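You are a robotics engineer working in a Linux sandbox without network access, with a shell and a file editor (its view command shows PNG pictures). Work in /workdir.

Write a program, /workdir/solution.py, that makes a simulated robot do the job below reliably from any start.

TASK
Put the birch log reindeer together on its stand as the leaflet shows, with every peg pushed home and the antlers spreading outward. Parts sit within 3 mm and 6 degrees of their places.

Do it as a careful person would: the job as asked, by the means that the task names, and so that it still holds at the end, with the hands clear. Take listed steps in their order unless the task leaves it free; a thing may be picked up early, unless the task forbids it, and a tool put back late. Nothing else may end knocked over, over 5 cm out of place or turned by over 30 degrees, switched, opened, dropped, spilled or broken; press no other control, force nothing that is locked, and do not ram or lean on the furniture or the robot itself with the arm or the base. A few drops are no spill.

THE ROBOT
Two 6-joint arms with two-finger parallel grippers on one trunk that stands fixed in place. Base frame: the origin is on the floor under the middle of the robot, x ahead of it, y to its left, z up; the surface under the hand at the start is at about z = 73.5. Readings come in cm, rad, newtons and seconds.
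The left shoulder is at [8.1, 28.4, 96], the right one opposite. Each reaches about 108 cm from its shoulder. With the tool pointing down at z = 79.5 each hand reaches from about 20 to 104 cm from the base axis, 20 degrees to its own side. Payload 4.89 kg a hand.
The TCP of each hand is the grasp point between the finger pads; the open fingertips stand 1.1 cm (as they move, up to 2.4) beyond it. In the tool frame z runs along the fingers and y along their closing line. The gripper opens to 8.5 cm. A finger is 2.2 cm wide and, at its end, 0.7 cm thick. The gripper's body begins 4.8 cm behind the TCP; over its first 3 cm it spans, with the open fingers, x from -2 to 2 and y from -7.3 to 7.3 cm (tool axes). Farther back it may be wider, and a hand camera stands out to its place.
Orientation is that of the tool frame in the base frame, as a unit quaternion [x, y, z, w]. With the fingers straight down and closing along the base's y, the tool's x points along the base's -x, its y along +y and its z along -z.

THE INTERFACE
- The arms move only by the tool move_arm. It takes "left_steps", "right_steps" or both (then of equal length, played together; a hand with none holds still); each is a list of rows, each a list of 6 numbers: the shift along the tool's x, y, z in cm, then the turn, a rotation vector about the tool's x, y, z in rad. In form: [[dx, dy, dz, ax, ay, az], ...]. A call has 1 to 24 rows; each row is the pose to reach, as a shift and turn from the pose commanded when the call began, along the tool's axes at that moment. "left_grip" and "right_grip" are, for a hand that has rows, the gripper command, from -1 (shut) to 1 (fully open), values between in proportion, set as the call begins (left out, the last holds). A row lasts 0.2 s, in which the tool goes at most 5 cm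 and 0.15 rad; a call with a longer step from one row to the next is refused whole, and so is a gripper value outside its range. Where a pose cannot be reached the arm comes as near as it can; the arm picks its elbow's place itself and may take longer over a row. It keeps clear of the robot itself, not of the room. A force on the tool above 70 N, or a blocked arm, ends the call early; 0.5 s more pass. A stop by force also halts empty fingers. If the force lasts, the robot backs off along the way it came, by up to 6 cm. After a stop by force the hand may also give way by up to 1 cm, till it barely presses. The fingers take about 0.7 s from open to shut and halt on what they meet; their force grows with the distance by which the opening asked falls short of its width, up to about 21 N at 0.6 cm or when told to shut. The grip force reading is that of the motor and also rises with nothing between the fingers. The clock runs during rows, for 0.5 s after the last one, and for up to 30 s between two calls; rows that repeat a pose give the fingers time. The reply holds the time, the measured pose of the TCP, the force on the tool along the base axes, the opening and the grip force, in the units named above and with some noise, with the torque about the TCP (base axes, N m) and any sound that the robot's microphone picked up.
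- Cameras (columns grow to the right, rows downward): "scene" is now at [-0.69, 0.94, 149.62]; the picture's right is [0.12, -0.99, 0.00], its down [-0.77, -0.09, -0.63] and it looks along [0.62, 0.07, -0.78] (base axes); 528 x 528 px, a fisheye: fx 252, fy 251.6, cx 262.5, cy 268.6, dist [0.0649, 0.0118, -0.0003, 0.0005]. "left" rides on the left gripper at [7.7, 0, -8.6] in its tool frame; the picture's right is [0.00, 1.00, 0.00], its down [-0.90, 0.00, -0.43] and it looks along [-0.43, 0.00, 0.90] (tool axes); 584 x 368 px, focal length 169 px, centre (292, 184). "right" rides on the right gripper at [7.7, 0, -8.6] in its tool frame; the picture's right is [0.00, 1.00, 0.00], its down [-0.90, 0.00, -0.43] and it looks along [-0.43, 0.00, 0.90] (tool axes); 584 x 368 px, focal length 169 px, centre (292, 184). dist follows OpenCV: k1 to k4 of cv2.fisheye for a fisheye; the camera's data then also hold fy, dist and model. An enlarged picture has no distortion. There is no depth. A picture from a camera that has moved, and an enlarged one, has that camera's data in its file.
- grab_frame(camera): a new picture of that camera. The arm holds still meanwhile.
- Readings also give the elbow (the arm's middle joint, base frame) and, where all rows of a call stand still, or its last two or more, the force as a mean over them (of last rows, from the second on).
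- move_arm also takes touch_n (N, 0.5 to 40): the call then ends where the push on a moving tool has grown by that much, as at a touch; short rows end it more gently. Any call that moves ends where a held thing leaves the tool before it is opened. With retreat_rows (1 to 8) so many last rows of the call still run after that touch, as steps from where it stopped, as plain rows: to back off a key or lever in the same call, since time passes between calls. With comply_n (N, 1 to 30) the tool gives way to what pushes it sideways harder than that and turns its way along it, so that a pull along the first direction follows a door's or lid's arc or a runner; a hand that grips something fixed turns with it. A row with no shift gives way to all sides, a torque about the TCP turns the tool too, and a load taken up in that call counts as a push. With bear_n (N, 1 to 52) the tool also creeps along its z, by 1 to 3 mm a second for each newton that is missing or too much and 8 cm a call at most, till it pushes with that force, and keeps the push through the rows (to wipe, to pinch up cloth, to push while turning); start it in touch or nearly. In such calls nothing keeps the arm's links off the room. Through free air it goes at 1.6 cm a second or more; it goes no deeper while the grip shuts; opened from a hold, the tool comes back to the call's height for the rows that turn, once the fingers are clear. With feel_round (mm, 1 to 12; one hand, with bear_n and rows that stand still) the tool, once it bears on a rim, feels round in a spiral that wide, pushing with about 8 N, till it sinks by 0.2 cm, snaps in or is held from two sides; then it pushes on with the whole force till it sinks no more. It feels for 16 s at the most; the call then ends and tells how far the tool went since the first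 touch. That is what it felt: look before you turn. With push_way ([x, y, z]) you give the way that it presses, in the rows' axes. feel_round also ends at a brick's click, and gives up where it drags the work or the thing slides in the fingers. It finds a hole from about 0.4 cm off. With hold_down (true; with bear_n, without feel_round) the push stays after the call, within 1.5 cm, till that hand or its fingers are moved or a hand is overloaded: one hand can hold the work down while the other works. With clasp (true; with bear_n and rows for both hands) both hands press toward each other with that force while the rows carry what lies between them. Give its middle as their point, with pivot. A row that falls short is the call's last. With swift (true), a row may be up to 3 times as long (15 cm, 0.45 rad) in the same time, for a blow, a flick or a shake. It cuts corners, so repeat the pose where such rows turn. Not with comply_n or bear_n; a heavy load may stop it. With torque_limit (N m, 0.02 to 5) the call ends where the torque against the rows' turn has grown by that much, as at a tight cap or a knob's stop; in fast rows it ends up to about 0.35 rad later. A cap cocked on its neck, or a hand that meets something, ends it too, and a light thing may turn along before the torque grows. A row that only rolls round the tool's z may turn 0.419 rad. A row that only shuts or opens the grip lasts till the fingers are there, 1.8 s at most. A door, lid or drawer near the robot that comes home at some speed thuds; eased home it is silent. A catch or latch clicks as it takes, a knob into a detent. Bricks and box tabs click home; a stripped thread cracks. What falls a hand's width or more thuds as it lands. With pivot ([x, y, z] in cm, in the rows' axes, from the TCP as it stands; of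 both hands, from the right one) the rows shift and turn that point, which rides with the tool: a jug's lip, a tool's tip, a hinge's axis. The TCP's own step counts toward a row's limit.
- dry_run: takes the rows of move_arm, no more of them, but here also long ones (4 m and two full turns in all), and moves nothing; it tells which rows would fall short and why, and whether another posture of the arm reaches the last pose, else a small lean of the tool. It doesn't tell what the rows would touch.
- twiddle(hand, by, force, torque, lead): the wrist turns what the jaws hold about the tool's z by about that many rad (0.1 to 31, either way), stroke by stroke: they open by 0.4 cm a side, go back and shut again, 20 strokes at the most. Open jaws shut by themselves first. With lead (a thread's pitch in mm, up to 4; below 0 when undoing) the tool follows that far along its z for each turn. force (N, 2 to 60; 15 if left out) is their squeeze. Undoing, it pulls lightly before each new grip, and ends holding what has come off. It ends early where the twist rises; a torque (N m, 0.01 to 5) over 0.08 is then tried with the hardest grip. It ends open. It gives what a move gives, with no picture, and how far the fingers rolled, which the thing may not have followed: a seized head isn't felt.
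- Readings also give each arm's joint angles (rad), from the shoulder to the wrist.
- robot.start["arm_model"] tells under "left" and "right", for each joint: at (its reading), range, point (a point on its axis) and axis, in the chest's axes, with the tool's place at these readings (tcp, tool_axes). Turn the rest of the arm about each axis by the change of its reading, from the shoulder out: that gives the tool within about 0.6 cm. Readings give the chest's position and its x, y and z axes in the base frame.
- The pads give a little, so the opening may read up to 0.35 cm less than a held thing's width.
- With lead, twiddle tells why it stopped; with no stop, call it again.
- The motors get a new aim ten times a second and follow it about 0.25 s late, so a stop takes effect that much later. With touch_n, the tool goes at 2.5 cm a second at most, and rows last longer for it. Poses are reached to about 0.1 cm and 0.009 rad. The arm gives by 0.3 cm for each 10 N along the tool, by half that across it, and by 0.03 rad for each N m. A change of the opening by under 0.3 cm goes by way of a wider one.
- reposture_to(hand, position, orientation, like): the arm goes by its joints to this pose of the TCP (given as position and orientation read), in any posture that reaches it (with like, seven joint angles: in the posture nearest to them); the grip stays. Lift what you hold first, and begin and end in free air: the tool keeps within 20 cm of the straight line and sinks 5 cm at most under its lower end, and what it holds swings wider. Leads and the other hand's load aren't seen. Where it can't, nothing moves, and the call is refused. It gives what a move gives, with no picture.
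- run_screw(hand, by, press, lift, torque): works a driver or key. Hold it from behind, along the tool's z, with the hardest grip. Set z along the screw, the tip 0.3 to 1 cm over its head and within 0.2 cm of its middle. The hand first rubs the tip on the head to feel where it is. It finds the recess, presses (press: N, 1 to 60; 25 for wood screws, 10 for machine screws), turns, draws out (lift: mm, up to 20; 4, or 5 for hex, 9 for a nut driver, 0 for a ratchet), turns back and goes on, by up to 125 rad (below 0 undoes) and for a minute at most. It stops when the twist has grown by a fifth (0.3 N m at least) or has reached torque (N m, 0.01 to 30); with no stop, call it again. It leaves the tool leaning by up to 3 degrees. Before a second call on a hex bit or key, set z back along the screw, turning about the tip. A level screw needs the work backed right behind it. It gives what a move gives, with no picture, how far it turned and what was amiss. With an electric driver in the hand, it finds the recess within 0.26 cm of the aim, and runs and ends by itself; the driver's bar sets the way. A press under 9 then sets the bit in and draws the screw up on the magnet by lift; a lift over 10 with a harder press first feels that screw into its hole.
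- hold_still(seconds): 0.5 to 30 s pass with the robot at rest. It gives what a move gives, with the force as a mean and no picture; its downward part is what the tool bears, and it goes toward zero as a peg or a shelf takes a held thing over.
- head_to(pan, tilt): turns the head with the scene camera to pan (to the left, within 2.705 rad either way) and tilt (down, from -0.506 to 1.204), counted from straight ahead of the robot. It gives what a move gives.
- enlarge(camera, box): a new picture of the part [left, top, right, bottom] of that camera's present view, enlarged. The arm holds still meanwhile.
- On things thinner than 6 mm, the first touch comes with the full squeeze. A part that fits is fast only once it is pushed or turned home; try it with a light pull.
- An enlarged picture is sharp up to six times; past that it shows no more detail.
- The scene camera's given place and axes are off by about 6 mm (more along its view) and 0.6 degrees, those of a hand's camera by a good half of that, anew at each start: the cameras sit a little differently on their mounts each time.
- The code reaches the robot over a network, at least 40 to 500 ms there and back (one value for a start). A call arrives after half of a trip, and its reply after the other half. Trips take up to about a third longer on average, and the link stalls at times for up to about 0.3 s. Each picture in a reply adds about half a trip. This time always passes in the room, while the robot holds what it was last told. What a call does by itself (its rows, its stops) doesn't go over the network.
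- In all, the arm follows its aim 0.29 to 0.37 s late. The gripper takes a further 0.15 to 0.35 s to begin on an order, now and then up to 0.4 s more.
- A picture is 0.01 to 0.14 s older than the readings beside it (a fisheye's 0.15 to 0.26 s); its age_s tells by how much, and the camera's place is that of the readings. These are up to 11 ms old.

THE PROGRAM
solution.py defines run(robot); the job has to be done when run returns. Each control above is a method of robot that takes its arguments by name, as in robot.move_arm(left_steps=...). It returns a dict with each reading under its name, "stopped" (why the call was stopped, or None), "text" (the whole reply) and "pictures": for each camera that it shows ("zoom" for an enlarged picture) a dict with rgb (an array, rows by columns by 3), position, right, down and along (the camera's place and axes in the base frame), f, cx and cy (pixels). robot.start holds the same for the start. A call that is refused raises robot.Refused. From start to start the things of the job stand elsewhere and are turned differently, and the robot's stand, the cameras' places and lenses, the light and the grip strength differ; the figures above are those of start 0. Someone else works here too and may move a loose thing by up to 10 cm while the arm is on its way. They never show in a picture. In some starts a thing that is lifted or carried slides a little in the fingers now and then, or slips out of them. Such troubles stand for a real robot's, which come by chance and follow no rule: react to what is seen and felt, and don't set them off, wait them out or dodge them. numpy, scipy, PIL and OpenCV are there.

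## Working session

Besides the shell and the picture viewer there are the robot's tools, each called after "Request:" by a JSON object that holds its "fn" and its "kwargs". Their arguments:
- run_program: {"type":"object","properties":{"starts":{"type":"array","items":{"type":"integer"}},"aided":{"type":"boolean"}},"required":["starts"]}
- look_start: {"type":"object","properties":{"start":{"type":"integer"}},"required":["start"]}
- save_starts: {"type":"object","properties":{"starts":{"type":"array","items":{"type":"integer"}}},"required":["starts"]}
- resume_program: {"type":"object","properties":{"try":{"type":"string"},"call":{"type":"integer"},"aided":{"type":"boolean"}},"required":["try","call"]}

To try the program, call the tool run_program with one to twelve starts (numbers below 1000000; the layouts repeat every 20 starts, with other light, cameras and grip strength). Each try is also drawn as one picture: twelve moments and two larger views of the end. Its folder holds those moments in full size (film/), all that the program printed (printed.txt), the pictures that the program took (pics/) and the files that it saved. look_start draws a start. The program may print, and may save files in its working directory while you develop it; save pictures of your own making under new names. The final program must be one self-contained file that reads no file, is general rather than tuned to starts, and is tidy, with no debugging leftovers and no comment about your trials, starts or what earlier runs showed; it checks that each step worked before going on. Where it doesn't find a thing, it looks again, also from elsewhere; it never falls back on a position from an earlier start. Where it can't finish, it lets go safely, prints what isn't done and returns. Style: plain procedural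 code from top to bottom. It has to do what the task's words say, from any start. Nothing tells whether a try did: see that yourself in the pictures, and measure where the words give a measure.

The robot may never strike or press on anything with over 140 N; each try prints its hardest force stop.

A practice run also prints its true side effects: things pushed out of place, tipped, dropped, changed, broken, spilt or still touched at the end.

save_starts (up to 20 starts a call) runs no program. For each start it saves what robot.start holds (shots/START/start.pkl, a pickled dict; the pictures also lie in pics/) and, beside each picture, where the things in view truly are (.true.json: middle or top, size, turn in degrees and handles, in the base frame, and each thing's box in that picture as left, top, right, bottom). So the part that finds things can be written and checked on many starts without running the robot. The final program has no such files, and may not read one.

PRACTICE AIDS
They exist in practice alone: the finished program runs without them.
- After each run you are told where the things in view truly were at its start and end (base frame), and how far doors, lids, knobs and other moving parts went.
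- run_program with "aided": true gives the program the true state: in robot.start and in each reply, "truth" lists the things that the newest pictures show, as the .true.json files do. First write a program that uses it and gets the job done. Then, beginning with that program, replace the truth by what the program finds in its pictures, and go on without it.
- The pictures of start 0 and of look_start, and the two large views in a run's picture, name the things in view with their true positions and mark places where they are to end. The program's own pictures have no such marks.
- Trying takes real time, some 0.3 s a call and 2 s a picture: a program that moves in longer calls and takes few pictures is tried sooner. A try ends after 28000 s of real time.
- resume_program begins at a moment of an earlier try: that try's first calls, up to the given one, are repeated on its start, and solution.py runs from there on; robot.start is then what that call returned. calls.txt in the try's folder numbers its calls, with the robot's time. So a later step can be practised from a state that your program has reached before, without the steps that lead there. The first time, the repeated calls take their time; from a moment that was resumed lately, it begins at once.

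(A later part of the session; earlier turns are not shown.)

```bash
cd /workdir && cat src/30_vision.py src/40_arms.py
```

```text
# ---------------------------------------------------------------- outlines in pictures
# A view holds a camera's pose, focal length, centre and size, the bodies that stand in its sight, and its image.
# The poses fitted in a view are given in the frame of its carrier: the base, or the tool that holds the part.


def project(view, points):
    """Pixel places (column, row) of points in a view."""
    local = apply(inverse(view["pose"]), points)
    return local[..., :2] / np.maximum(local[..., 2:], 0.1) * view["f"] + view["centre"]


def in_frame(view, places, border=4):
    return np.all((places > border) & (places < view["size"] - 1 - border), axis=-1)


def read_pixels(image, places):
    places = np.asarray(places, np.float32)
    return cv2.remap(image, places[..., 0], places[..., 1], cv2.INTER_LINEAR, borderMode=cv2.BORDER_REPLICATE)


def outline(form, pose, view):
    """The visible edge points of a shape in its own frame, the way across each edge and the length it stands for."""
    eye = apply(inverse(pose), view["pose"][:3, 3])
    sight = unit(eye - form["points"])
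    first, second = (sight * form["first"]).sum(axis=1), (sight * form["second"]).sum(axis=1)
    keep = np.flatnonzero(np.where(form["sharp"], np.maximum(first, second) > 0.05, first * second < 0))
    keep = keep[in_frame(view, project(view, apply(pose, form["points"][keep])))]
    keep = keep[~hidden(form["points"][keep], eye, form)]
    keep = keep[~covered(apply(pose, form["points"][keep]), view["pose"][:3, 3], view["hiders"])]
    across = np.cross(form["along"][keep], sight[keep])
    length = form["length"][keep] * np.linalg.norm(across, axis=1)
    rounded = np.cross(np.cross(sight[keep], form["first"][keep] + form["second"][keep]), sight[keep])
    return form["points"][keep], unit(np.where(form["sharp"][keep, None], across, rounded)), length


def share_in_sight(form, pose, view):
    """How much of a shape's outline is not hidden by other bodies."""
    return outline(form, pose, view)[2].sum() / (outline(form, pose, dict(view, hiders=[]))[2].sum() + 1e-6)


def edge_normals(view, points, across):
    """Pixel places of edge points, the unit normals of the edges there, and pixels per cm along these."""
    places = project(view, points)
    tangents = np.cross(unit(points - view["pose"][:3, 3]), across)
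    normals = unit(project(view, points + 0.01 * tangents) - places)[:, ::-1] * [1, -1]
    scale = ((project(view, points + 0.01 * across) - places) * normals).sum(axis=1) / 0.01
    return places, normals * np.sign(scale)[:, None], np.abs(scale)


def edge_strength(change):
    """How strong an edge is from the relative change of colour over it; hue counts more than shade."""
    shade = change.mean(axis=-1)
    return np.hypot(shade, 2.5 * np.linalg.norm(change - shade[..., None], axis=-1))


def clearness(strength):
    return strength ** 2 / (strength ** 2 + 0.05 ** 2)


def edges_near(view, places, normals, reach):
    """Edges in the picture along the normals: their distances in pixels and how clear they are (0 to 1)."""
    steps = np.arange(-reach - 2, reach + 3, dtype=float)
    profiles = read_pixels(view["image"], places[:, None] + steps[None, :, None] * normals[:, None])
    strength = edge_strength((profiles[:, 2:] - profiles[:, :-2]) / 2 / (cv2.blur(profiles, (7, 1))[:, 1:-1] + 12))
    before, here, after = strength[:, :-2], strength[:, 1:-1], strength[:, 2:]
    peak = (here >= before) & (here > after)
    distance = steps[2:-2] + np.where(peak, 0.5 * (after - before) / np.maximum(2 * here - before - after, 1e-6), 0)
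    return distance, np.where(peak, clearness(here), 0.0)


def edge_equations(form, pose, view, slack):
    """For each visible edge point: the way to its edge, a weight, the edge's support, its length and the Jacobian."""
    carrier = view["carrier"]
    points, across, length = outline(form, carrier @ pose, view)
    if len(points) < 3:
        return np.zeros((0, 10))
    points, across = apply(pose, points), across @ pose[:3, :3].T
    places, normals, scale = edge_normals(view, apply(carrier, points), across @ carrier[:3, :3].T)
    width = np.maximum(slack * scale, 1.0)[:, None]
    distance, clear = edges_near(view, places, normals, int(min(2.5 * np.median(width), 60)) + 1)
    support = clear * np.exp(-0.5 * (distance / width) ** 2)
    offset = (support ** 2 * distance).sum(axis=1) / ((support ** 2).sum(axis=1) + 1e-12) / scale
    best = support.max(axis=1)
    weight = best * length / 0.3 * (scale / width[:, 0]) ** 2
    return np.c_[offset, weight, best, length, across, np.cross(points - pose[:3, 3], across)]


def fit(form, guess, views, spread, slack=0.3):
    """The pose near a guess at which a shape's outline lies on the views' edges, and how well it does (0 to 1).

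    spread is how far the guess may be off: three shifts and three turns. slack is how far from the outline
    edges are looked for at first.
    """
    firmness = np.diag(1 / np.maximum(np.r_[spread[:3], np.radians(spread[3:])], 1e-5) ** 2)
    pose = guess
    while True:
        for _ in range(3):
            terms = np.vstack([edge_equations(form, pose, view, slack) for view in views])
            if len(terms) < 12:
                return guess, 0.0
            (offset, weight, support, length), jacobian = terms[:, :4].T, terms[:, 4:]
            normal = jacobian.T @ (weight[:, None] * jacobian) + firmness
            pull = jacobian.T @ (weight * offset) - firmness @ change_between(guess, pose)
            pose = nudged(pose, np.linalg.solve(normal, pull))
        if slack <= 0.031:
            return pose, support @ length / length.sum()
        slack = max(0.03, slack * 0.6)


def best_fit(form, guesses, views, spread, slack=0.3):
    return max((fit(form, guess, views, spread, slack) for guess in guesses), key=lambda found: found[1])


def edge_maps(view, point, cell):
    """A view coarsened to about two pixels a cell, with maps of how clear an edge is for eight normals."""
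    depth = apply(inverse(view["pose"]), point)[2]
    scale = min(1.0, 2.5 / cell * depth / view["f"])
    image = cv2.resize(view["image"], None, fx=scale, fy=scale, interpolation=cv2.INTER_AREA)
    level = cv2.blur(image, (5, 5)) + 12
    along_x, along_y = (cv2.Sobel(image, -1, *order, scale=1 / 8) / level for order in ((1, 0), (0, 1)))
    strength = np.array([edge_strength(along_x * np.cos(a) + along_y * np.sin(a)) for a in np.arange(8) * np.pi / 8])
    strongest = strength.max(axis=0) + 1e-6
    maps = clearness(strongest) * (strength / strongest) ** 6
    maps = np.array([cv2.GaussianBlur(cv2.dilate(each, np.ones((3, 3))), (0, 0), 0.8) for each in maps])
    return dict(view, f=view["f"] * scale, centre=(view["centre"] + 0.5) * scale - 0.5,
                size=np.array(image.shape[1::-1])), maps


def slide_outlines(form, poses, view, reach, cell, count):
    """Slides each pose about on its level to where its outline meets the most edges; gives the best few."""
    coarse, maps = edge_maps(view, poses[0][:3, 3], cell)
    span = np.arange(-reach, reach + cell / 2, cell)
    offsets = box(span, span, [0])
    ranked = []
    for pose in poses:
        points, across, length = outline(form, pose, dict(coarse, hiders=[]))
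        if len(points) < 12:
            continue
        sample = np.searchsorted(np.cumsum(length), (np.arange(100) + 0.5) / 100 * length.sum())
        points = apply(pose, points[sample])
        normals = edge_normals(coarse, points, across[sample] @ pose[:3, :3].T)[1]
        layers = np.round(np.arctan2(normals[:, 1], normals[:, 0]) / (np.pi / 8)).astype(int) % 8
        places = project(coarse, offsets[:, None] + points)
        columns, rows = np.moveaxis(np.clip(np.round(places), 0, coarse["size"] - 1).astype(int), -1, 0)
        scores = (maps[layers, rows, columns] * in_frame(coarse, places, 0)).mean(axis=1)
        ranked.append((scores.max(), shift(*offsets[scores.argmax()]) @ pose))
    return [pose for _, pose in sorted(ranked, key=lambda entry: -entry[0])[:count]]


def tinted_spots(view, board, tint, size):
    """Places on and around the board where the picture differs from the ground by a tint, the likeliest first."""
    cell = 0.4
    xs, ys = np.arange(-56, 56, cell), np.arange(-26, 42, cell)
    grid = box(xs, ys, [0.05])
    on_board = over_board(grid).reshape(len(xs), len(ys))
    grid = apply(board, grid)
    places = project(view, grid)
    known = (covered(grid, view["pose"][:3, 3], view["hiders"]) | ~in_frame(view, places)).reshape(on_board.shape)
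    if not np.any(on_board & ~known):
        return []
    colours = read_pixels(view["image"], places.reshape(len(xs), len(ys), 2))
    ground = cv2.medianBlur(colours.clip(0, 255).astype(np.uint8), 45).astype(np.float32)
    ground[on_board] = np.median(colours[on_board & ~known], axis=0)
    red, green, blue = np.moveaxis(np.log((colours + 8) / (ground + 8)), -1, 0)
    likeness = {"bark": np.min([(blue - red) / 0.25, (0.9 - blue + red) / 0.2, (blue + 0.1) / 0.3], axis=0),
                "red": (red - green - 0.15) / 0.4, "dark": -(red + 0.35) / 0.4}[tint].clip(0, 1)
    likeness = likeness * np.where(on_board, 1.0, 0.25) * ~maximum_filter(known, 3)
    likeness = cv2.GaussianBlur(likeness, (0, 0), size / cell / 3)
    peaks = np.flatnonzero((likeness == maximum_filter(likeness, int(2 * size / cell))) & (likeness > 0.04))
    return grid[peaks[np.argsort(-likeness.ravel()[peaks])]]


# ---------------------------------------------------------------- the arms

HANDS = ("left", "right")
OTHER = {"left": "right", "right": "left"}
WIDEST = 8.5
CAMERA_PLACE = np.array([7.7, 0.0, -8.7])
CAMERA_AXES = turn(y=-25.56) @ turn(z=90)
TRAVEL_ROOM = 1.2
SIDE_ROOM = 58.0  # how far from the board's middle the links may swing: a wall may stand beside the table


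class Trouble(Exception):
    """A step has not worked."""


def call(job, control, **arguments):
    """Calls a control of the robot and keeps the newest readings."""
    try:
        reply = getattr(job.robot, control)(**arguments)
    except job.robot.Refused as refusal:
        raise Trouble(f"{control} was refused: {refusal}") from refusal
    if "left_position" in reply:
        job.reading = reply
    return reply


def tool_pose(job, hand):
    pose = shift(*job.reading[hand + "_position"])
    pose[:3, :3] = Rotation.from_quat(job.reading[hand + "_orientation"]).as_matrix()
    return pose


def opening(job, hand):
    return job.reading[hand + "_gripper_width"]


def lean(pose):
    """How far a tool is from pointing straight down."""
    return np.degrees(np.arccos(np.clip(-pose[2, 2], -1, 1)))


def fingertip(width):
    """How far the fingertips stand beyond the TCP at an opening."""
    return np.sqrt(5.7 ** 2 - (width / 2 - 0.55) ** 2) - 3.23


def gripper_shape(job, width):
    """The hand with its camera and wrist at an opening."""
    width = round(float(np.clip(width, 0, WIDEST)), 1)
    if width not in job.grippers:
        half, tip = width / 2, fingertip(width)
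        finger = [box((-1.1, 1.1), (half, half + 0.72), (tip - 3.9, tip)),
                  box((-0.9, 0.9), (half + 0.7, half + 1.5), (tip - 4.2, tip - 0.7)),
                  np.vstack([box((-1.95, 1.95), (half + 0.1, half + 1.7), [tip - 3.9]),
                             box((-1.95, 1.95), (0.6, min(half + 4.5, 7.3)), (tip - 7.3, -8.0))])]
        hand = [box((-2, 2), (-3, 3), (-8, -4.8)), turned_wood((4.3, -7.8), (4.8, -30), sides=12),
                box((3.5, 9.3), (-1.6, 1.6), (-13, -8.9))]
        job.grippers[width] = shape(finger + [piece * [1, -1, 1] for piece in finger] + hand, spacing=0.2)
    return job.grippers[width]


def things(job, *left_out):
    """The things that stand where they were last seen, as bodies (shape, pose)."""
    return [(job.kinds[name].form, pose) for name, pose in job.poses.items() if name not in left_out]


def hand_bodies(job, hand, pose=None):
    """A hand and what it holds, where it is or at a pose."""
    pose = tool_pose(job, hand) if pose is None else pose
    bodies = [(gripper_shape(job, opening(job, hand)), pose)]
    if job.held and job.held.hand == hand:
        bodies.append((job.kinds[job.held.name].form, pose @ job.held.pose))
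    return bodies


def room(job, movers, bodies):
    """The least gap between bodies that move and the others, the table included."""
    lowest = min(apply(pose, form["corners"])[:, 2].min() for form, pose in movers)
    return room_between(movers, bodies, min(2.0, lowest - TABLE_HEIGHT))


def read_arm(start, hand):
    """An arm's joints in the base frame."""
    model = start["arm_model"][hand]
    chest = shift(*start["chest position"])
    chest[:3, :3] = np.transpose(start["chest axes"])
    tool = shift(*model["tcp"])
    tool[:3, :3] = Rotation.from_matrix(np.transpose(model["tool_axes"])).as_matrix()
    return SimpleNamespace(at=np.array(model["at"]), limits=np.array(model["range"]), tool=chest @ tool,
                           points=apply(chest, model["point"]), axes=unit(np.array(model["axis"])) @ chest[:3, :3].T)


def arm_posture(arm, joints):
    """The tool's pose and each joint's point and axis at these joint angles."""
    motion, points, axes = np.eye(4), [], []
    for point, axis, angle in zip(arm.points, arm.axes, joints - arm.at):
        points.append(apply(motion, point))
        axes.append(motion[:3, :3] @ axis)
        step = turn(*np.degrees(angle * axis))
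        motion = motion @ placed_at(step, point - step[:3, :3] @ point)
    return motion @ arm.tool, np.array(points), np.array(axes)


def joints_for(arm, joints, target):
    """The joint angles next to the given ones that put the tool at a pose, or None."""
    for _ in range(25):
        tool, points, axes = arm_posture(arm, joints)
        miss = change_between(tool, target) * [1, 1, 1, 30, 30, 30]
        if np.linalg.norm(miss) < 0.2:
            return joints
        jacobian = np.c_[np.cross(axes, tool[:3, 3] - points), 30 * axes].T
        step = jacobian.T @ np.linalg.solve(jacobian @ jacobian.T + 2 * np.eye(6), miss)
        joints = joints + step / max(1.0, np.abs(step).max() / 0.4)
    return None


def posture_is_free(job, arm, joints, bodies):
    """Whether joint angles keep off their limits and the wrist's dead point, and the links off bodies and walls."""
    moving = arm.limits[:, 1] > arm.limits[:, 0]
    if np.any(moving & ((joints < arm.limits[:, 0] + 0.1) | (joints > arm.limits[:, 1] - 0.1))):
        return False
    _, points, axes = arm_posture(arm, joints)
    if np.linalg.norm(np.cross(axes[4], axes[6])) < 0.35:
        return False
    corners = [points[3], points[4], points[5], points[5] + axes[5] * ((points[6] - points[5]) @ axes[5])]
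    links = np.vstack([np.linspace(a, b, 6) for a, b in zip(corners, corners[1:])])
    if "board" in job.poses and np.abs(apply(inverse(job.poses["board"]), links)[:, 0]).max() > SIDE_ROOM:
        return False
    return links[:, 2].min() > TABLE_HEIGHT + 9 and all(
        room_for_points(apply(inverse(pose), links), form, 8.0) > 7.0 for form, pose in bodies)


def in_reach(job, hand, pose, bodies):
    """Whether an arm can hold its tool at a pose."""
    arm = job.arms[hand]
    joints = joints_for(arm, arm.at, pose)
    if joints is None:
        return False
    return posture_is_free(job, arm, np.r_[joints[:-1], (joints[-1] + np.pi) % (2 * np.pi) - np.pi], bodies)


def leg_of_way(start, end, step, twist, long_way=False):
    """Poses from one to another, at most a step (cm) and a twist (rad) apart, easing in and out."""
    change = change_between(start, end)
    if long_way:
        change[3:] -= 2 * np.pi * unit(change[3:])
    count = int(np.ceil(max(1.5 * np.linalg.norm(change[:3]) / step, np.linalg.norm(change[3:]) / twist, 1)))
    return [nudged(start, np.r_[change[:3] * part ** 2 * (3 - 2 * part), change[3:] * part])
            for part in np.arange(1, count + 1) / count]


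def way_is_free(job, hand, legs):
    """Whether a hand, its load and its arm pass all things along legs (start, end, long way, room needed)."""
    arm, joints = job.arms[hand], np.array(job.reading[hand + "_joint angles"])
    bodies = things(job) + hand_bodies(job, OTHER[hand])
    for start, end, long_way, needed in legs:
        for pose in leg_of_way(start, end, 2.0, 0.2, long_way):
            joints = joints_for(arm, joints, pose)
            if joints is None or not posture_is_free(job, arm, joints, bodies):
                return False
            if room(job, hand_bodies(job, hand, pose), bodies) < needed:
                return False
    return True


def robot_agrees(job, hand, poses):
    """Whether the robot itself expects to reach these poses one after another."""
    rows = [np.zeros(6)]
    for i in np.unique(np.linspace(0, len(poses) - 1, 12).round().astype(int)):
        row = as_row(inverse(tool_pose(job, hand)) @ poses[i])
        if np.linalg.norm(row[3:] - rows[-1][3:]) > np.pi:
            row[3:] -= 2 * np.pi * unit(row[3:])
        rows.append(row)
    return "fall short" not in call(job, "dry_run", **{hand + "_steps": np.array(rows[1:]).tolist()})["text"]


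def find_way(job, hand, target, onward=None):
    """Poses that take a hand to a target clear of all things, straight or over the top; None if there are none."""
    start = tool_pose(job, hand)
    bodies = things(job) + hand_bodies(job, OTHER[hand])
    leaving, arriving = (min(TRAVEL_ROOM, room(job, hand_bodies(job, hand, pose), bodies) - 0.1) for pose in (start, target))
    distance, twist = apart(start, target)
    if arriving < 0.1:
        return None
    for long_way in (False, True) if twist > 20 else (False,):
        ways = [[(start, target, long_way, min(leaving, arriving) if distance < 3 and twist < 20 else TRAVEL_ROOM)]]
        for rise in (0, 4, 9, 15, 24):
            height = max(start[2, 3], target[2, 3]) + rise
            up, over = (placed_at(pose, [pose[0, 3], pose[1, 3], height]) for pose in (start, target))
            ways.append([(start, up, False, leaving), (up, over, long_way, TRAVEL_ROOM), (over, target, False, arriving)])
        for legs in ways:
            if way_is_free(job, hand, legs):
                poses = [pose for a, b, around, _ in legs for pose in leg_of_way(a, b, 4.5, 0.14, around)]
                if distance < 3 and twist < 20 and onward is None:
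                    return poses
                if robot_agrees(job, hand, poses + ([] if onward is None else [onward])):
                    return poses
                break
    return None


def follow(job, hand, poses, **options):
    """Moves a hand through poses; gives the reason if it was stopped on the way."""
    poses = [tool_pose(job, hand)] + poses
    for first in range(0, len(poses) - 1, 20):
        rows = [as_row(inverse(poses[first]) @ pose).tolist() for pose in poses[first + 1:first + 21]]
        stopped = call(job, "move_arm", **{hand + "_steps": rows}, **options)["stopped"]
        if stopped:
            return stopped
    return None


def slide(job, hand, target, step=1.0, **options):
    """Moves a hand straight to a pose near by; gives the reason if it was stopped."""
    poses = leg_of_way(tool_pose(job, hand), target, step, 0.08)
    return follow(job, hand, poses, **options)


def set_opening(job, hand, width):
    """Opens or shuts the fingers where the hand stands."""
    if width == 0 or abs(opening(job, hand) - width) > 0.15:
        grip = float(np.clip(2 * width / WIDEST - 1, -1, 1))
        call(job, "move_arm", **{hand + "_steps": [[0.0] * 6], hand + "_grip": grip})


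def check_hold(job):
    """Makes sure that the part in hand is still between the fingers."""
    held = job.held
    if held and opening(job, held.hand) < min(held.width - 0.45, 0.6 * held.width + 0.1) + 0.15 * (held.width < 1):
        job.held = None
        raise Trouble(f"the {held.name} has left the fingers")


def take_way(job, hand, poses):
    stopped = follow(job, hand, poses)
    check_hold(job)
    if stopped or apart(tool_pose(job, hand), poses[-1])[0] > 1.0:
        raise Trouble(f"the {hand} hand did not get to its place: {stopped or 'it fell short'}")


def travel(job, hand, target):
    poses = find_way(job, hand, target)
    if poses is None:
        raise Trouble(f"there is no free way for the {hand} hand")
    take_way(job, hand, poses)


def park(job, hand):
    """Takes a hand up and out to its own side, out of the other's way and the head camera's sight."""
    side = 1 if hand == "left" else -1
    out = max(32, 40 + side * job.poses["board"][1, 3]) if "board" in job.poses else 32
    place = shift(46, side * out, 109) @ DOWN
    if apart(tool_pose(job, hand), place)[0] > 2:
        travel(job, hand, place)
```

```bash
cd /workdir && cat src/50_looking.py
```

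```text
# ---------------------------------------------------------------- looking

CLEAR = 0.62
SURE = 0.55
LIKELY = 0.45
ON_LEVEL = (1.0, 1.0, 0, 0, 0, 10)
LYING = (1.0, 1.0, 0.1, 3, 3, 10)
SEATED = (0.1, 0.1, 0.1, 3, 3, 3)


def camera_axes(shot):
    axes = np.eye(4)
    axes[:3, :3] = Rotation.from_matrix(np.c_[shot["right"], shot["down"], shot["along"]]).as_matrix()
    return axes


def blind_view(job, camera, pose):
    """A camera's whole view from a pose, without an image."""
    shot = job.robot.start["pictures"][camera]
    return {"pose": pose, "f": shot["f"], "centre": np.array([shot["cx"], shot["cy"]]) - 0.5,
            "size": np.array(shot["rgb"].shape[1::-1]), "hiders": [], "carrier": np.eye(4)}


def pixel_box(job, camera, points):
    """The part of a camera's picture that shows some points."""
    if camera == "scene":
        view = blind_view(job, camera, job.head)
        bent = job.robot.start["pictures"]["scene"].get("dist", np.zeros(4))
        local = apply(inverse(job.head), points)
        angle = np.arctan2(np.linalg.norm(local[:, :2], axis=1), local[:, 2])[:, None]
        places = view["centre"] + view["f"] * unit(local[:, :2]) * angle * np.polyval(np.r_[bent[::-1], 1], angle ** 2)
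    else:
        view = blind_view(job, camera, tool_pose(job, camera) @ job.mounts[camera])
        places = project(view, points)
    low, high = places.min(axis=0), places.max(axis=0)
    half = view["size"] / 2 * np.clip(((high - low) / view["size"]).max(), 1 / 6, 1)
    middle = np.clip((low + high) / 2, half, view["size"] - half)
    return [int(value) for value in np.r_[middle - half, middle + half]]


def picture(job, camera, points=None):
    """A new view from a camera, enlarged around some points if these are given."""
    if camera != "scene" and job.settled is not job.reading:
        job.settled = call(job, "hold_still", seconds=0.5)
    if points is not None:
        shot = call(job, "enlarge", camera=camera, box=pixel_box(job, camera, points))["pictures"]["zoom"]
    elif camera == "scene":
        middle = job.robot.start["pictures"]["scene"]["rgb"].shape[0] / 2
        shot = call(job, "enlarge", camera=camera, box=[int(middle * part) for part in (0.4, 0.4, 1.6, 1.6)])["pictures"]["zoom"]
    else:
        shot = call(job, "grab_frame", camera=camera)["pictures"][camera]
    view = {"image": cv2.GaussianBlur(shot["rgb"].astype(np.float32), (0, 0), 0.9), "f": shot["f"],
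            "centre": np.array([shot["cx"], shot["cy"]]) - 0.5, "size": np.array(shot["rgb"].shape[1::-1]),
            "carrier": np.eye(4), "hiders": [(gripper_shape(job, opening(job, hand)), tool_pose(job, hand))
                                             for hand in HANDS]}
    if camera == "scene":
        job.head = view["pose"] = job.head_error @ placed_at(camera_axes(shot), shot["position"])
    else:
        view["tool"] = placed_at(camera_axes(shot) @ inverse(CAMERA_AXES), job.reading[camera + "_position"])
        view["pose"] = view["tool"] @ job.mounts[camera]
    return view


def around(job, name, pose, margin):
    """The corners of a box around a thing at a pose."""
    corners = job.kinds[name].form["corners"]
    return apply(pose, box(*np.c_[corners.min(axis=0) - margin, corners.max(axis=0) + margin]))


def views_of(job, name, views):
    """Views in which all else that is known may hide a thing."""
    others = things(job, name)
    if job.held and job.held.name != name:
        others = others + hand_bodies(job, job.held.hand)[1:]
    return [dict(view, hiders=view["hiders"] + others) for view in views]


def refit(job, name, views, spread, slack=0.3, enough=LIKELY):
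    """Corrects a thing's pose from views; tells whether it was seen there."""
    pose, score = fit(job.kinds[name].form, job.poses[name], views_of(job, name, views), spread, slack)
    if score >= enough:
        job.poses[name] = pose
    return score >= enough


def floor_under(job, point):
    """The height of the stand, the board or the table at a place."""
    stand, board = job.poses["stand"], job.poses["board"]
    if height_over(job.kinds["stand"].form, apply(inverse(stand), [point]) * [1, 1, 0] - 1.0 * UP)[0] < 0:
        return stand[2, 3]
    return board[2, 3] - BOARD_THICKNESS * (not over_board(apply(inverse(board), point)))


def recognise(job, name, view, point):
    """The pose in which a loose part best explains a view around a point, and its score."""
    sort = job.kinds[name]
    view, = views_of(job, name, [view])
    reach = max(3.0, 0.7 * sort.form["radius"])
    floors = {floor_under(job, place) for place in point + ring(reach, sides=8)}
    best = (None, 0.0)
    for rests, spread in ((sort.rests[:1], ON_LEVEL), (sort.rests[1:], LYING)):
        for floor in sorted(floors, reverse=True):
            if not rests or best[1] >= CLEAR:
                break
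            poses = [shift(*point[:2], floor) @ spin @ rest for rest in rests for spin in spins(36)]
            for guess in slide_outlines(sort.form, poses, view, reach, reach / 10, 6):
                pose, score = fit(sort.form, guess, [view], spread, reach / 10)
                if score > best[1] + 0.02 and abs(floor_under(job, apply(pose, sort.middle)) - floor) < 0.1 \
                        and share_in_sight(sort.form, pose, view) > 0.5:
                    best = (pose, score)
    return best


def seek_with(job, name, camera, tries):
    """Enlarges the spots of a camera's view that have a part's tint; gives poses it may lie in, the likeliest first."""
    sort = job.kinds[name]
    wide, = views_of(job, name, [picture(job, camera)])
    height, size = (sort.rests[0] @ shift(*sort.middle))[2, 3], sort.form["radius"]
    found = []
    for spot in tinted_spots(wide, job.poses["board"], sort.tint, min(size, 4.0))[:tries]:
        eye = wide["pose"][:3, 3]
        point = spot + (eye - spot) * height / (eye[2] - spot[2])
        close = picture(job, camera, point + box(*[(-size - 1, size + 1)] * 2, (-2, 2)))
        found.append(recognise(job, name, close, point))
        if found[-1][1] >= CLEAR:
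            break
    return [pose for pose, score in sorted(found, key=lambda entry: -entry[1]) if score >= LIKELY]


def nearer_hand(point):
    return "left" if point[1] > 0 else "right"


def look_down_on(job, hand, point, distance=11.0):
    """Brings a hand's camera over a point, turning the hand as little as it can."""
    now = tool_pose(job, hand)
    heading = np.degrees(np.arctan2(-now[1, 0], -now[0, 0]))
    for rise, twist in product((0, 6, 14), (0, 45, -45, 90, -90, 135, -135, 180)):
        pose = shift(*point) @ turn(z=heading + twist) @ DOWN @ shift(-1.0, 0, -distance - rise)
        bodies = things(job)
        if in_reach(job, hand, pose, bodies) and room(job, hand_bodies(job, hand, pose), bodies) > TRAVEL_ROOM + 0.2:
            poses = find_way(job, hand, pose)
            if poses:
                return take_way(job, hand, poses)
    raise Trouble(f"the {hand} hand finds no place to look from")


def find_fixtures(job):
    """Finds the stand, the board with its holders and the leaflet with the head camera."""
    top = TABLE_HEIGHT + BOARD_THICKNESS + STAND_HEIGHT

    def locate(name, poses, view, reach):
        form = job.kinds[name].form
        guesses = slide_outlines(form, poses, view, reach, 0.6, 3)
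        pose, score = best_fit(form, guesses, [view], ON_LEVEL, 0.6) if guesses else (None, 0.0)
        if score >= LIKELY:
            job.poses[name] = pose
        return score >= LIKELY

    for pan, tilt in ((0.0, 1.0), (0.4, 0.95), (-0.4, 0.95), (0.0, 0.75)):
        job.poses.clear()
        call(job, "head_to", pan=pan, tilt=tilt)
        call(job, "hold_still", seconds=0.5)
        view = picture(job, "scene")
        eye, sight = view["pose"][:3, 3], view["pose"][:3, 2]
        middle = shift(*eye + sight * (top - eye[2]) / sight[2])
        if not locate("stand", [middle @ spin for spin in spins(36)[:18]], view, 27):
            continue
        under = job.poses["stand"] @ shift(z=-STAND_HEIGHT)
        if not locate("board", [under @ turn(z=a + b) for a in (0, 180) for b in range(-6, 7, 3)], view, 12):
            continue
        if locate("leaflet", [job.poses["board"] @ shift(y=16) @ turn(z=a) for a in range(-15, 16, 3)], view, 9):
            job.poses["stand"] = most_like(job.poses["stand"], job.poses["board"], job.kinds["stand"].alike)
            return
    raise Trouble("the stand, the board and the leaflet are not all to be seen")


def most_like(pose, model, alike):
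    """Of the poses in which a thing looks the same, the one that is turned most like a model."""
    return min((pose @ each for each in alike), key=lambda each: apart(each, model)[1])


def sight_holes(job, hand):
    """Views of the stand from several poses of a hand, each with the pixel places of the four holes."""
    stand = job.kinds["stand"].form
    hole = shape([turned_wood((0.2, -1), (0.2, -0.5), sides=4)], [(ring(0.41), UP)])
    side = 1 if hand == "left" else -1
    sightings = []
    for twist, tilt, point in ((0, 0, (-2, 0, 19)), (0, 25, (-1, 0, 11)), (70, 0, (0, 0, 8)), (0, -22, (0, 0, 11)),
                               (-70, 0, (-1, 0, 10)), (0, 0, (-2, -20 * side, 10))):
        pose = shift(*job.poses["stand"][:3, 3]) @ turn(z=twist) @ turn(y=tilt) @ DOWN @ inverse(shift(*point))
        poses = find_way(job, hand, pose)
        if poses is None:
            continue
        take_way(job, hand, poses)
        view = picture(job, hand, apply(job.poses["stand"], ring(1) * [10, 6.5, 0]))
        guesses = slide_outlines(stand, [job.poses["stand"]], view, 2.7, 0.3, 1)
        if not guesses:
            continue
        seen = fit(stand, guesses[0], [view], (1, 1, 0.5, 0, 0, 2), 0.3)[0]
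        holes = [fit(hole, seen @ shift(*place), [view], (0.2, 0.2, 0, 0, 0, 0), 0.08) for place in LEG_HOLES]
        if min(score for _, score in holes) >= LIKELY:
            sightings.append((hand, view, np.array([project(view, found[:3, 3]) for found, _ in holes])))
    if len(sightings) < 4:
        raise Trouble(f"the {hand} camera has not seen the stand's holes often enough")
    return sightings


def calibrate(job):
    """Finds how the hand cameras sit on their mounts, and with that where the stand truly is."""
    sightings = []
    for hand in HANDS:
        sightings += sight_holes(job, hand)
        park(job, hand)

    def unpack(values):
        mounts = {hand: job.mounts[hand] @ from_row(values[6 * i:6 * i + 6]) for i, hand in enumerate(HANDS)}
        return mounts, nudged(job.poses["stand"], np.r_[values[12:15], 0, 0, values[15]])

    def misses(values):
        mounts, stand = unpack(values)
        seen = [project(dict(view, pose=view["tool"] @ mounts[hand]), apply(stand, LEG_HOLES)) - places
                for hand, view, places in sightings]
        return np.r_[np.ravel(seen), values[:12] * np.tile([1, 1, 1, 30, 30, 30], 2)]

    solution = least_squares(misses, np.zeros(16), loss="soft_l1")
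    if np.median(np.abs(solution.fun)) > 1.0:
        raise Trouble("the hand cameras' views of the stand do not agree")
    job.mounts, stand = unpack(solution.x)
    job.head_error = stand @ inverse(job.poses["stand"])
    job.poses = {name: job.head_error @ pose for name, pose in job.poses.items()}


def measure_fixtures(job):
    """Measures the board and the leaflet with the hand cameras, and corrects the head camera by the board."""
    views = []
    for hand, side in zip(HANDS, (1, -1)):
        look_down_on(job, hand, job.poses["stand"][:3, 3] + [0, 20 * side, 0], 20.0)
        views.append(picture(job, hand))
        park(job, hand)
    for name in ("board", "leaflet"):
        form, guess = job.kinds[name].form, job.poses[name]
        guesses = [pose for view in views for pose in slide_outlines(form, [guess], view, 2.4, 0.3, 1)]
        job.poses[name], score = best_fit(form, guesses + [guess], views_of(job, name, views), ON_LEVEL, 0.6)
        if score < LIKELY:
            raise Trouble(f"the hand cameras cannot make out the {name}")
    board, wide = job.poses["board"], views_of(job, "board", [picture(job, "scene")])
    seen, score = fit(job.kinds["board"].form, board, wide, (0.7, 0.7, 0.7, 0.7, 0.7, 0.7), 0.8)
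    if score >= LIKELY:
        job.head_error = board @ inverse(seen) @ job.head_error


def watch(job, hand, bodies, hiders, own_eye=None):
    """Brings a hand to where its camera sees the most of some bodies from the side, across another eye's sight."""
    point = apply(bodies[0][1], [0, 0, 0])
    side = 1 if hand == "left" else -1
    now, standing = tool_pose(job, hand), things(job) + hiders
    offers = []
    for spin, across, (out, down) in product(spins(18), (1, -1), ((20, 5), (23, 10))):
        pose = shift(*point) @ spin @ DOWN @ inverse(shift(-2, across * out, down))
        away = unit(pose[:2, 3] - point[:2])
        if side * away[1] < -0.1 or apart(pose, now)[1] > 125:
            continue
        view = blind_view(job, hand, pose @ job.mounts[hand])
        seen = 1.0
        for form, at in bodies:
            others = [body for body in standing + bodies if body[1] is not at]
            seen *= outline(form, at, dict(view, hiders=others))[2].sum() + 1
        if own_eye is not None:
            seen *= np.sin(np.radians(angle_between(own_eye - point, view["pose"][:3, 3] - point))) ** 2
        offers.append((np.log(seen + 1e-6) + 0.3 * side * away[1] - 0.02 * out - 0.002 * apart(pose, now)[1], pose))
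    for _, pose in sorted(offers, key=lambda offer: -offer[0])[:25]:
        if in_reach(job, hand, pose, standing) and room(job, hand_bodies(job, hand, pose), standing) > 1.8:
            poses = find_way(job, hand, pose)
            if poses:
                return take_way(job, hand, poses)
    raise Trouble(f"the {hand} hand finds no place to watch from")
```

```bash
cd /workdir && cat src/60_handling.py src/70_run.py debug_tail.py see.py
```

```text
# ---------------------------------------------------------------- handling

IN_HAND = (0.4, 0.1, 0.5, 3, 8, 3)
HOVER = 1.3


def seat_of(job, name):
    """Where a part belongs: on its host as last seen, and square with the stand."""
    step = job.steps[name]
    return placed_at(planned_pose(job, name), (job.poses[step.host] @ step.seat)[:3, 3])


def planned_pose(job, name):
    """Where a thing stands in the finished reindeer."""
    if name == "stand":
        return job.poses["stand"]
    return planned_pose(job, job.steps[name].host) @ job.steps[name].seat


def home_of(job, name):
    """A part's seat in the board's holders, if it has one."""
    home = job.steps[name].home
    return None if home is None else job.poses["board"] @ home


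def seats_for(job, name):
    """The seats that a part can be in by now."""
    host = job.steps[name].host
    seats = [seat_of(job, name) if host == "stand" or host in job.mounted else None, home_of(job, name)]
    return [seat for seat in seats if seat is not None]


def seat_it_is_in(job, name):
    """The holder or the place on the reindeer that a part's peg is in, or None if it lies loose."""
    for seat in seats_for(job, name):
        distance, twist = apart(most_like(job.poses[name], seat, job.kinds[name].alike), seat)
        if distance < job.kinds[name].peg and twist < 20:
            return seat
    return None


def free_opening(job, pose, width, gaps, bodies, needed):
    """The widest opening with which the fingers come to a pose and go from it clear of the bodies, or None."""
    if room(job, [(gripper_shape(job, width), pose)], bodies) < needed:
        return None
    for gap in gaps:
        hand = gripper_shape(job, width + 2 * gap)
        if all(room(job, [(hand, pose @ shift(z=-back))], bodies) >= needed for back in (0, 1, 2, 3.5, 5)):
            return min(width + 2 * gap, WIDEST)
    return None


def grasps_on(job, name):
    """All ways to take a part as it lies: (cost, tool pose in the part's frame, width)."""
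    pose = job.poses[name]
    floor = floor_under(job, pose[:3, 3])
    for (grip, width, depth, rank), pitch, swap in product(job.kinds[name].grips, range(-180, 180, 15), spins(2)):
        grasp = grip @ turn(y=pitch) @ swap
        tilt = lean(pose @ grasp)
        if tilt < 62 and abs((pose @ grasp)[2, 1]) < 0.75:
            tips = apply(pose @ grasp, box((-1.1, 1.1), (-width / 2 - 0.72, width / 2 + 0.72), [depth]))
            short = max(0.0, floor + 0.2 - tips[:, 2].min()) / np.cos(np.radians(tilt))
            if short < depth + 0.7:
                yield rank + (tilt / 20) ** 2 + 0.3 * short, grasp @ shift(z=depth - short - fingertip(width)), width


def plans_for(job, hand, name, seat):
    """Ways for a hand to take a part and put it into a seat, the best first: (grasp, width, opening, alike turn)."""
    sort, pose, now = job.kinds[name], job.poses[name], tool_pose(job, hand)
    others = things(job, name)
    seats = np.array([seat @ each for each in sort.alike])
    offers = []
    for cost, grasp, width in grasps_on(job, name):
        cost += apart(now, pose @ grasp)[1] / 200
        for i in np.flatnonzero((seats @ grasp)[:, 2, 2] < -np.cos(np.radians(62))):
            ending = seats[i] @ grasp
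            offers.append((cost + (lean(ending) / 20) ** 2 + apart(ending, DOWN)[1] / 200, grasp, width, i))
    offers.sort(key=lambda offer: offer[0])
    for needed in (0.3, 0.12):
        openings = {}
        for _, grasp, width, i in offers[:1500]:
            if id(grasp) not in openings:
                start = pose @ grasp
                wide = free_opening(job, start, width, (1.1, 0.7, 0.35), others, needed)
                itself = wide and room_between([(gripper_shape(job, width + 0.5), start)], [(sort.form, pose)]) > 0
                openings[id(grasp)] = wide if itself and in_reach(job, hand, start, others) else None
            ending = seats[i] @ grasp
            if openings[id(grasp)] and free_opening(job, ending, width, (0.3,), others, needed) \
                    and in_reach(job, hand, ending, others):
                yield grasp, width, openings.pop(id(grasp)), sort.alike[i]
                openings[id(grasp)] = None


def look_at_part(job, hand, name, earlier=()):
    """Measures a part that is to be taken; gives the view, or None if the part is not where it was."""
    view = picture(job, hand, around(job, name, job.poses[name], 1.0))
    seated = seat_it_is_in(job, name) is not None
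    if earlier:
        spread = (0.3, 0.3, 0.1, 3, 3, 5)
        alone = fit(job.kinds[name].form, job.poses[name], views_of(job, name, [view]), (0.1, 0.1, 0, 0, 0, 1), 0.15)
        return view if alone[1] >= LIKELY and refit(job, name, [*earlier, view], spread, 0.15) else None
    if seated:
        return view if refit(job, name, [view], (0.4, 0.4, 0, 2, 2, 2), 0.4) else None
    pose, score = recognise(job, name, view, apply(job.poses[name], job.kinds[name].middle))
    if score < SURE:
        return None
    job.poses[name] = pose
    return view


def whereabouts(job, name):
    """Poses that a part may be in: as last seen and near there, in its seats, and wherever a camera finds it."""
    last = job.poses.pop(name, None)
    if last is not None:
        yield last
        yield from seek_with(job, name, nearer_hand(last[:3, 3]), 2)
    yield from seats_for(job, name)
    for hand in HANDS:
        park(job, hand)
    yield from seek_with(job, name, "scene", 5)
    for x, y in product((-10, 10, -30, 30), (-10, 8)):
        point = apply(job.poses["board"], [x, y, 0])
        park(job, OTHER[nearer_hand(point)])
        look_down_on(job, nearer_hand(point), point, 26.0)
        yield from seek_with(job, name, nearer_hand(point), 3)


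def close_in_on(job, name):
    """Finds a part and measures it and its neighbours from close above. Gives the hand that looks and its view."""
    form = job.kinds[name].form
    for pose in whereabouts(job, name):
        job.poses[name], hand = pose, nearer_hand(pose[:3, 3])
        park(job, OTHER[hand])
        look_down_on(job, hand, apply(pose, job.kinds[name].middle))
        view = look_at_part(job, hand, name)
        if view is None:
            del job.poses[name]
            continue
        near = [other for other in job.steps if other in job.poses and other != name and seat_it_is_in(job, other) is None
                and room_between([(form, job.poses[name])], [(job.kinds[other].form, job.poses[other])], 9) < 9]
        for other in near:
            refit(job, other, [picture(job, hand, around(job, other, job.poses[other], 2.0))], ON_LEVEL, 0.5, SURE)
        return hand, view
    raise Trouble(f"the {name} is nowhere to be seen")


def pick(job, name, seat):
    """Takes a part so that it can go into a seat, and lifts it clear. Gives the alike turn it is to go in with."""
    sort = job.kinds[name]
    hand, *views = close_in_on(job, name)
    for count, (grasp, width, wide, alike) in enumerate(plans_for(job, hand, name, seat)):
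        set_opening(job, hand, wide)
        poses = find_way(job, hand, job.poses[name] @ grasp @ shift(z=-5), job.poses[name] @ grasp)
        if poses or count > 8:
            break
    else:
        poses = None
    if not poses:
        raise Trouble(f"the {hand} hand has no way to take the {name}")
    take_way(job, hand, poses)
    if look_at_part(job, hand, name, views) is None:
        raise Trouble(f"the {name} has moved")
    stopped = slide(job, hand, job.poses[name] @ grasp, touch_n=5)
    if stopped or look_at_part(job, hand, name, views) is None:
        slide(job, hand, tool_pose(job, hand) @ shift(z=-5))
        raise Trouble(f"the fingers did not get round the {name}: {stopped or 'it has moved'}")
    holder = seat_it_is_in(job, name)
    set_opening(job, hand, 0)
    if abs(opening(job, hand) - width + 0.1) > 0.35:
        set_opening(job, hand, wide)
        slide(job, hand, tool_pose(job, hand) @ shift(z=-5))
        raise Trouble(f"the fingers did not close on the {name} as they should")
    tool = tool_pose(job, hand)
    job.held = SimpleNamespace(hand=hand, name=name, width=width, pose=inverse(tool) @ job.poses.pop(name))
    if holder is not None:
        slide(job, hand, shift(*holder[:3, 2] * (sort.peg + HOVER)) @ tool, 0.5, touch_n=10)
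    slide(job, hand, shift(z=2.0) @ tool_pose(job, hand), touch_n=10)
    check_hold(job)
    return alike


def look_at_held(job, points):
    """Measures how the part sits in the fingers with both hand cameras; gives their views."""
    held = job.held
    form = job.kinds[held.name].form
    views = [picture(job, hand, points) for hand in (held.hand, OTHER[held.hand])]
    check_hold(job)
    carried = [dict(view, carrier=views[0]["tool"]) for view in views_of(job, held.name, views)]
    pose, score = fit(form, held.pose, carried, IN_HAND)
    if score < SURE or apart(pose, held.pose)[0] > 0.3:
        slips = [shift(x, 0, z) @ shift(z=1) @ turn(y=pitch) @ shift(z=-1) @ held.pose
                 for x, z, pitch in product((-0.6, 0, 0.6), (0, 0.8), (-14, 0, 14))]
        pose, score = max((pose, score), best_fit(form, slips, carried, IN_HAND, 0.4), key=lambda found: found[1])
    if score < LIKELY - 0.05:
        raise Trouble(f"the {held.name} cannot be made out in the fingers")
    held.pose = pose
    return views


def settle_at(job, hand, target):
    """Moves a hand to a pose near by, and again while the arm's play leaves it beside that pose."""
    for _ in range(4):
        if slide(job, hand, target, 0.4, touch_n=3) or apart(tool_pose(job, hand), target)[0] < 0.055:
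            return


def push_home(job, alike):
    """Lines the held part up with its seat by sight and pushes it in; draws it back and tries anew if it catches."""
    held = job.held
    hand, name, peg = held.hand, held.name, job.kinds[held.name].peg
    host = job.steps[name].host
    outward = seat_of(job, name)[:3, 2]

    def tool_at(height):
        return seat_of(job, name) @ shift(z=height) @ alike @ inverse(held.pose)

    def look():
        """Measures part and host; gives how far the part is from home."""
        views = look_at_held(job, np.vstack([around(job, name, tool_pose(job, hand) @ held.pose, 0.6),
                                             apply(seat_of(job, name), box((-2, 2), (-2, 2), (-2, 0)))]))
        if not refit(job, host, views, SEATED, 0.2, LIKELY - 0.1):
            raise Trouble(f"the {host} is not where it was")
        return (inverse(seat_of(job, name)) @ tool_pose(job, hand) @ held.pose @ inverse(alike))[2, 3]

    travel(job, hand, tool_at(peg + HOVER + 0.7))
    own_eye = (tool_pose(job, hand) @ job.mounts[hand])[:3, 3]
    watch(job, OTHER[hand], [hand_bodies(job, hand)[1], (job.kinds[host].form, job.poses[host])],
          hand_bodies(job, hand)[:1], own_eye)
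    # A push from above is borne by the stand; one from the side would tip the reindeer, so it goes in short stages.
    force, stages = (7.0, [-0.3]) if outward[2] > 0.5 else (2.0, [peg - 0.4, 0.5, -0.1])
    for _ in range(6):
        for _ in range(4):
            look()
            distance, twist = apart(tool_pose(job, hand), tool_at(peg + HOVER))
            if distance < 0.9 and twist < 3:
                break
            travel(job, hand, tool_at(peg + HOVER))
        settle_at(job, hand, tool_at(peg + 0.2))
        height = peg + 0.2
        for stage in stages:
            start = tool_pose(job, hand)
            follow(job, hand, [shift(*-outward * way) @ start for way in np.arange(0.1, height - stage + 0.05, 0.1)],
                   touch_n=force)
            height = look()
            if height > max(stage, 0) + 0.15:
                break
        if height < 0.12:
            return
        slide(job, hand, shift(*outward * (peg + HOVER - height)) @ tool_pose(job, hand), 0.5)
        check_hold(job)
    raise Trouble(f"the {name} does not go in")


def let_go(job):
    """Opens the fingers as far as there is room and draws the hand back."""
    held = job.held
    tool = tool_pose(job, held.hand)
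    wide = free_opening(job, tool, held.width, (0.8, 0.5), things(job), 0.1) or held.width + 0.6
    set_opening(job, held.hand, wide)
    job.poses[held.name], job.held = tool @ held.pose, None
    slide(job, held.hand, tool @ shift(z=-5.5), touch_n=5)


def sits_right(job, name):
    """Whether a part, as last seen, is home on its host."""
    distance, twist = apart(job.poses[name], seat_of(job, name))
    return distance < 0.15 and twist < 6


def mount(job, name):
    """Takes a part, pushes it into its place and checks that it stays there."""
    alike = pick(job, name, seat_of(job, name))
    push_home(job, alike)
    let_go(job)
    job.poses[name] = most_like(job.poses[name], seat_of(job, name), job.kinds[name].alike)
    views = [picture(job, camera, around(job, name, job.poses[name], 0.8)) for camera in HANDS]
    if not refit(job, name, views, SEATED, 0.2):
        raise Trouble(f"the {name} has not stayed in its place")
    if not sits_right(job, name):
        raise Trouble(f"the {name} does not sit right")
    job.mounted.append(name)


# ---------------------------------------------------------------- the job


def new_job(robot):
    sorts = kit()
    steps = {name: SimpleNamespace(sort=sort, host=host, seat=seat, home=home)
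             for name, sort, host, seat, home in leaflet_steps()}
    return SimpleNamespace(robot=robot, reading=robot.start, settled=None, steps=steps, poses={}, mounted=[], held=None,
                          kinds={**sorts, **{name: sorts[step.sort] for name, step in steps.items()}}, grippers={},
                          arms={hand: read_arm(robot.start, hand) for hand in HANDS}, head=None, head_error=np.eye(4),
                          mounts={hand: shift(*CAMERA_PLACE) @ CAMERA_AXES for hand in HANDS})


def survey(job):
    """Finds all things on the board and calibrates the hand cameras."""
    for hand in HANDS:
        slide(job, hand, placed_at(tool_pose(job, hand), [*tool_pose(job, hand)[:2, 3], 110]), 3.0)
        park(job, hand)
    find_fixtures(job)
    calibrate(job)
    measure_fixtures(job)
    job.poses.update({name: home_of(job, name) for name, step in job.steps.items() if step.home is not None})
    for name in ("body", "head", "neck"):
        for pose in seek_with(job, name, "scene", 4)[:1]:
            job.poses[name] = pose


def assemble(job):
    for name in [name for name in job.steps if name not in job.mounted]:
        for attempt in range(4):
            try:
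                mount(job, name)
                break
            except Trouble as trouble:
                print(f"Trying again: {trouble}.")
                if job.held:
                    raise
        else:
            raise Trouble(f"the {name} could not be put in")


def run(robot):
    job = new_job(robot)
    try:
        survey(job)
        assemble(job)
        for hand in HANDS:
            park(job, hand)
    except Trouble as trouble:
        print(f"Stopping: {trouble}.")
    missing = [name for name in job.steps if name not in job.mounted]
    print("Not done: " + ", ".join(missing) + "." if missing else "The reindeer is complete.")


# ======== development only
import pickle as _pk, time as _tm, traceback as _tb
np.set_printoptions(precision=2, suppress=True, linewidth=200)
_D = dict(job=None, log=open("log.txt", "w"), n=0, views=[], fits=[], t0=_tm.time(), calls=0)
def _log(*a):
    j = _D["job"]
    print("%6.1f %5.0f #%d" % (j.reading["t"] if j else 0, _tm.time() - _D["t0"], _D["calls"]), *a, file=_D["log"], flush=True)
def _p(T):
    if T is None: return None
    r = as_row(T); return np.r_[r[:3], np.degrees(r[3:])]
def _tp(T): return _p(placed_at(T @ inverse(DOWN), T[:3, 3]))
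def _wrap(name, before=None, after=None):
    f = globals()[name]
    def g(*a, **k):
        if before: before(*a, **k)
        try: r = f(*a, **k)
        except Trouble as e:
            if not hasattr(e, "told"): _log("  !!", name, e)
            e.told = 1; raise
        if after: after(r, *a, **k)
        return r
    globals()[name] = g
def _after_call(r, job, control, **k):
    _D["calls"] += 1
    if control == "move_arm":
        h = "left" if "left_steps" in k else "right"
        _log("   move", h, len(k[h + "_steps"]), {x: k[x] for x in k if "steps" not in x}, _tp(tool_pose(job, h)), "F", r[h + "_force"], "w", r[h + "_gripper_width"], "STOP " + str(r["stopped"]) if r["stopped"] else "", [l for l in r["text"].split("\n") if "sound" in l or "heard" in l or "short" in l] or "")
    if control == "dry_run" and "fall short" in r["text"]: _log("   dry", r["text"][:260].replace("\n", " "))
    if "truth" in r: _D["truth"] = r["truth"]
def _after_picture(v, job, camera, points=None):
    v["id"] = len(_D["views"])
    _D["views"].append(dict({k: x for k, x in v.items() if k not in ("image", "hiders")}, cam=camera, jpg=cv2.imencode(".jpg", v["image"].clip(0, 255).astype(np.uint8), [cv2.IMWRITE_JPEG_QUALITY, 97])[1],
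        hands=[(opening(job, h), tool_pose(job, h)) for h in HANDS], poses=dict(job.poses), truth=_D.pop("truth", None)))
    _log("   pic", v["id"], camera, "f", round(v["f"]))
def _name(form): return next((n for n, k in _D["job"].kinds.items() if k.form is form), "hole")
def _after_fit(r, form, guess, views, spread, slack=0.3):
    if _D.get("inner"): return
    _note(r, form, guess, views)
def _note(r, form, guess, views):
    n = _name(form)
    if n == "hole": return
    _D["fits"].append(dict(name=n, pose=r[0], guess=guess, score=r[1], views=[(v["id"], v["carrier"]) for v in views]))
    _log("   fit%d" % (len(_D["fits"]) - 1), n, [v["id"] for v in views], "%.2f" % r[1], _p(views[0]["carrier"] @ r[0]), "d", np.r_[change_between(guess, r[0])[:3], np.degrees(change_between(guess, r[0])[3:])])
def _after_best(r, form, guesses, views, *a):
    _D["inner"] = False; _note(r, form, guesses[0], views)
def _before_rec(*a): _D["inner"] = True
def _after_rec(r, job, name, view, point):
    _D["inner"] = False
    if r[0] is None: _log("   rec none", name, view["id"], point)
    else: _note(r, job.kinds[name].form, placed_at(r[0], point), [view])
_wrap("recognise", before=_before_rec, after=_after_rec)
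def _save(job, name):
    st = {k: getattr(job, k) for k in vars(job) if k not in ("robot", "reading", "settled", "kinds", "grippers", "steps")}
    st["cams"] = {c: dict(p, rgb=np.zeros(p["rgb"].shape[:2] + (0,), np.uint8)) for c, p in job.robot.start["pictures"].items()}
    _pk.dump(st, open("state_%d.pkl" % _D["calls"], "wb"))
_wrap("mount", before=_save)
def _tr(name):
    return [(t["centre"], t["yaw"], t["tilt"]) for t in (_D["views"][-1]["truth"] or []) if name in t["name"]]
_wrap("new_job", after=lambda r, robot: _D.update(job=r))
_wrap("call", after=_after_call)
_wrap("picture", after=_after_picture)
_wrap("fit", after=_after_fit)
_wrap("best_fit", before=lambda *a: _D.update(inner=True), after=_after_best)
_wrap("least_squares", after=lambda r, *a, **k: _log("calib", r.x * np.r_[[1, 1, 1, 57, 57, 57] * 2, 1, 1, 1, 57], "rms", r.fun[:-12].std().round(2), np.abs(r.fun[:-12]).reshape(-1, 8).max(1)))
for _n in ("mount", "pick", "push_home", "let_go", "seek", "seek_with", "watch", "park", "look_down_on", "close_in_on", "set_down", "inspect"):
    if _n in globals(): _wrap(_n, before=(lambda n: lambda job, *a, **k: _log(n, *[x for x in a if isinstance(x, str)]))(_n))
_wrap("sits_right", after=lambda r, job, name: _log("sits", name, r, _p(inverse(seat_of(job, name)) @ job.poses[name]), "plan", _p(inverse(planned_pose(job, name)) @ job.poses[name])))
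_run = run
def run(robot):
    if "_STATE" in globals():
        def resumed(job):
            st = _pk.loads(__import__("base64").b64decode(_STATE)); _D["calls"] = _CALL
            class R:
                start = dict(robot.start, pictures=st.pop("cams"))
                def __getattr__(s, k): return getattr(robot, k)
            vars(job).update(st); job.robot = R(); job.reading = robot.hold_still(seconds=0.5)
        globals().update(survey=resumed, read_arm=lambda *a: None)
    try: _run(robot)
    except Exception: _tb.print_exc()
    finally:
        _log("end"); _pk.dump(dict(views=_D["views"], fits=_D["fits"]), open("dbg.pkl", "wb"))
# see.py run_dir "fit ids" [scale]   |  see.py run_dir v "view ids"
exec(open('/workdir/dev2.py').read())
D=pickle.load(open(f'/workdir/runs/{sys.argv[1]}/dbg.pkl','rb'))
class J: grippers={}
K=kit(); ST={s[0]:s[1] for s in leaflet_steps()}
def form(n): return K[ST.get(n,n)].form
def view(i,carrier=np.eye(4),name=None):
    v=dict(D['views'][i]); v['image']=cv2.imdecode(v['jpg'],1).astype(np.float32); v['carrier']=carrier
    v['hiders']=[(gripper_shape(J,w),T) for w,T in v['hands']]+[(form(n),T) for n,T in v['poses'].items() if name and ST.get(n,n)!=name]
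    return v
if __name__=='__main__' and len(sys.argv)>2:
    ims=[]
    if sys.argv[2]=='v':
        for i in eval(sys.argv[3]): ims.append(draw(view(i),[],float(sys.argv[4]) if len(sys.argv)>4 else .7,False,str(i)))
    else:
        for k in eval(sys.argv[2]):
            f=D['fits'][k]
            for i,c in f['views']: ims.append(draw(view(i,c,f['name']),[(K[f['name']].form,f['pose'])],float(sys.argv[3]) if len(sys.argv)>3 else 1,True,'f%d v%d %.2f'%(k,i,f['score'])))
    sheet(ims)
```

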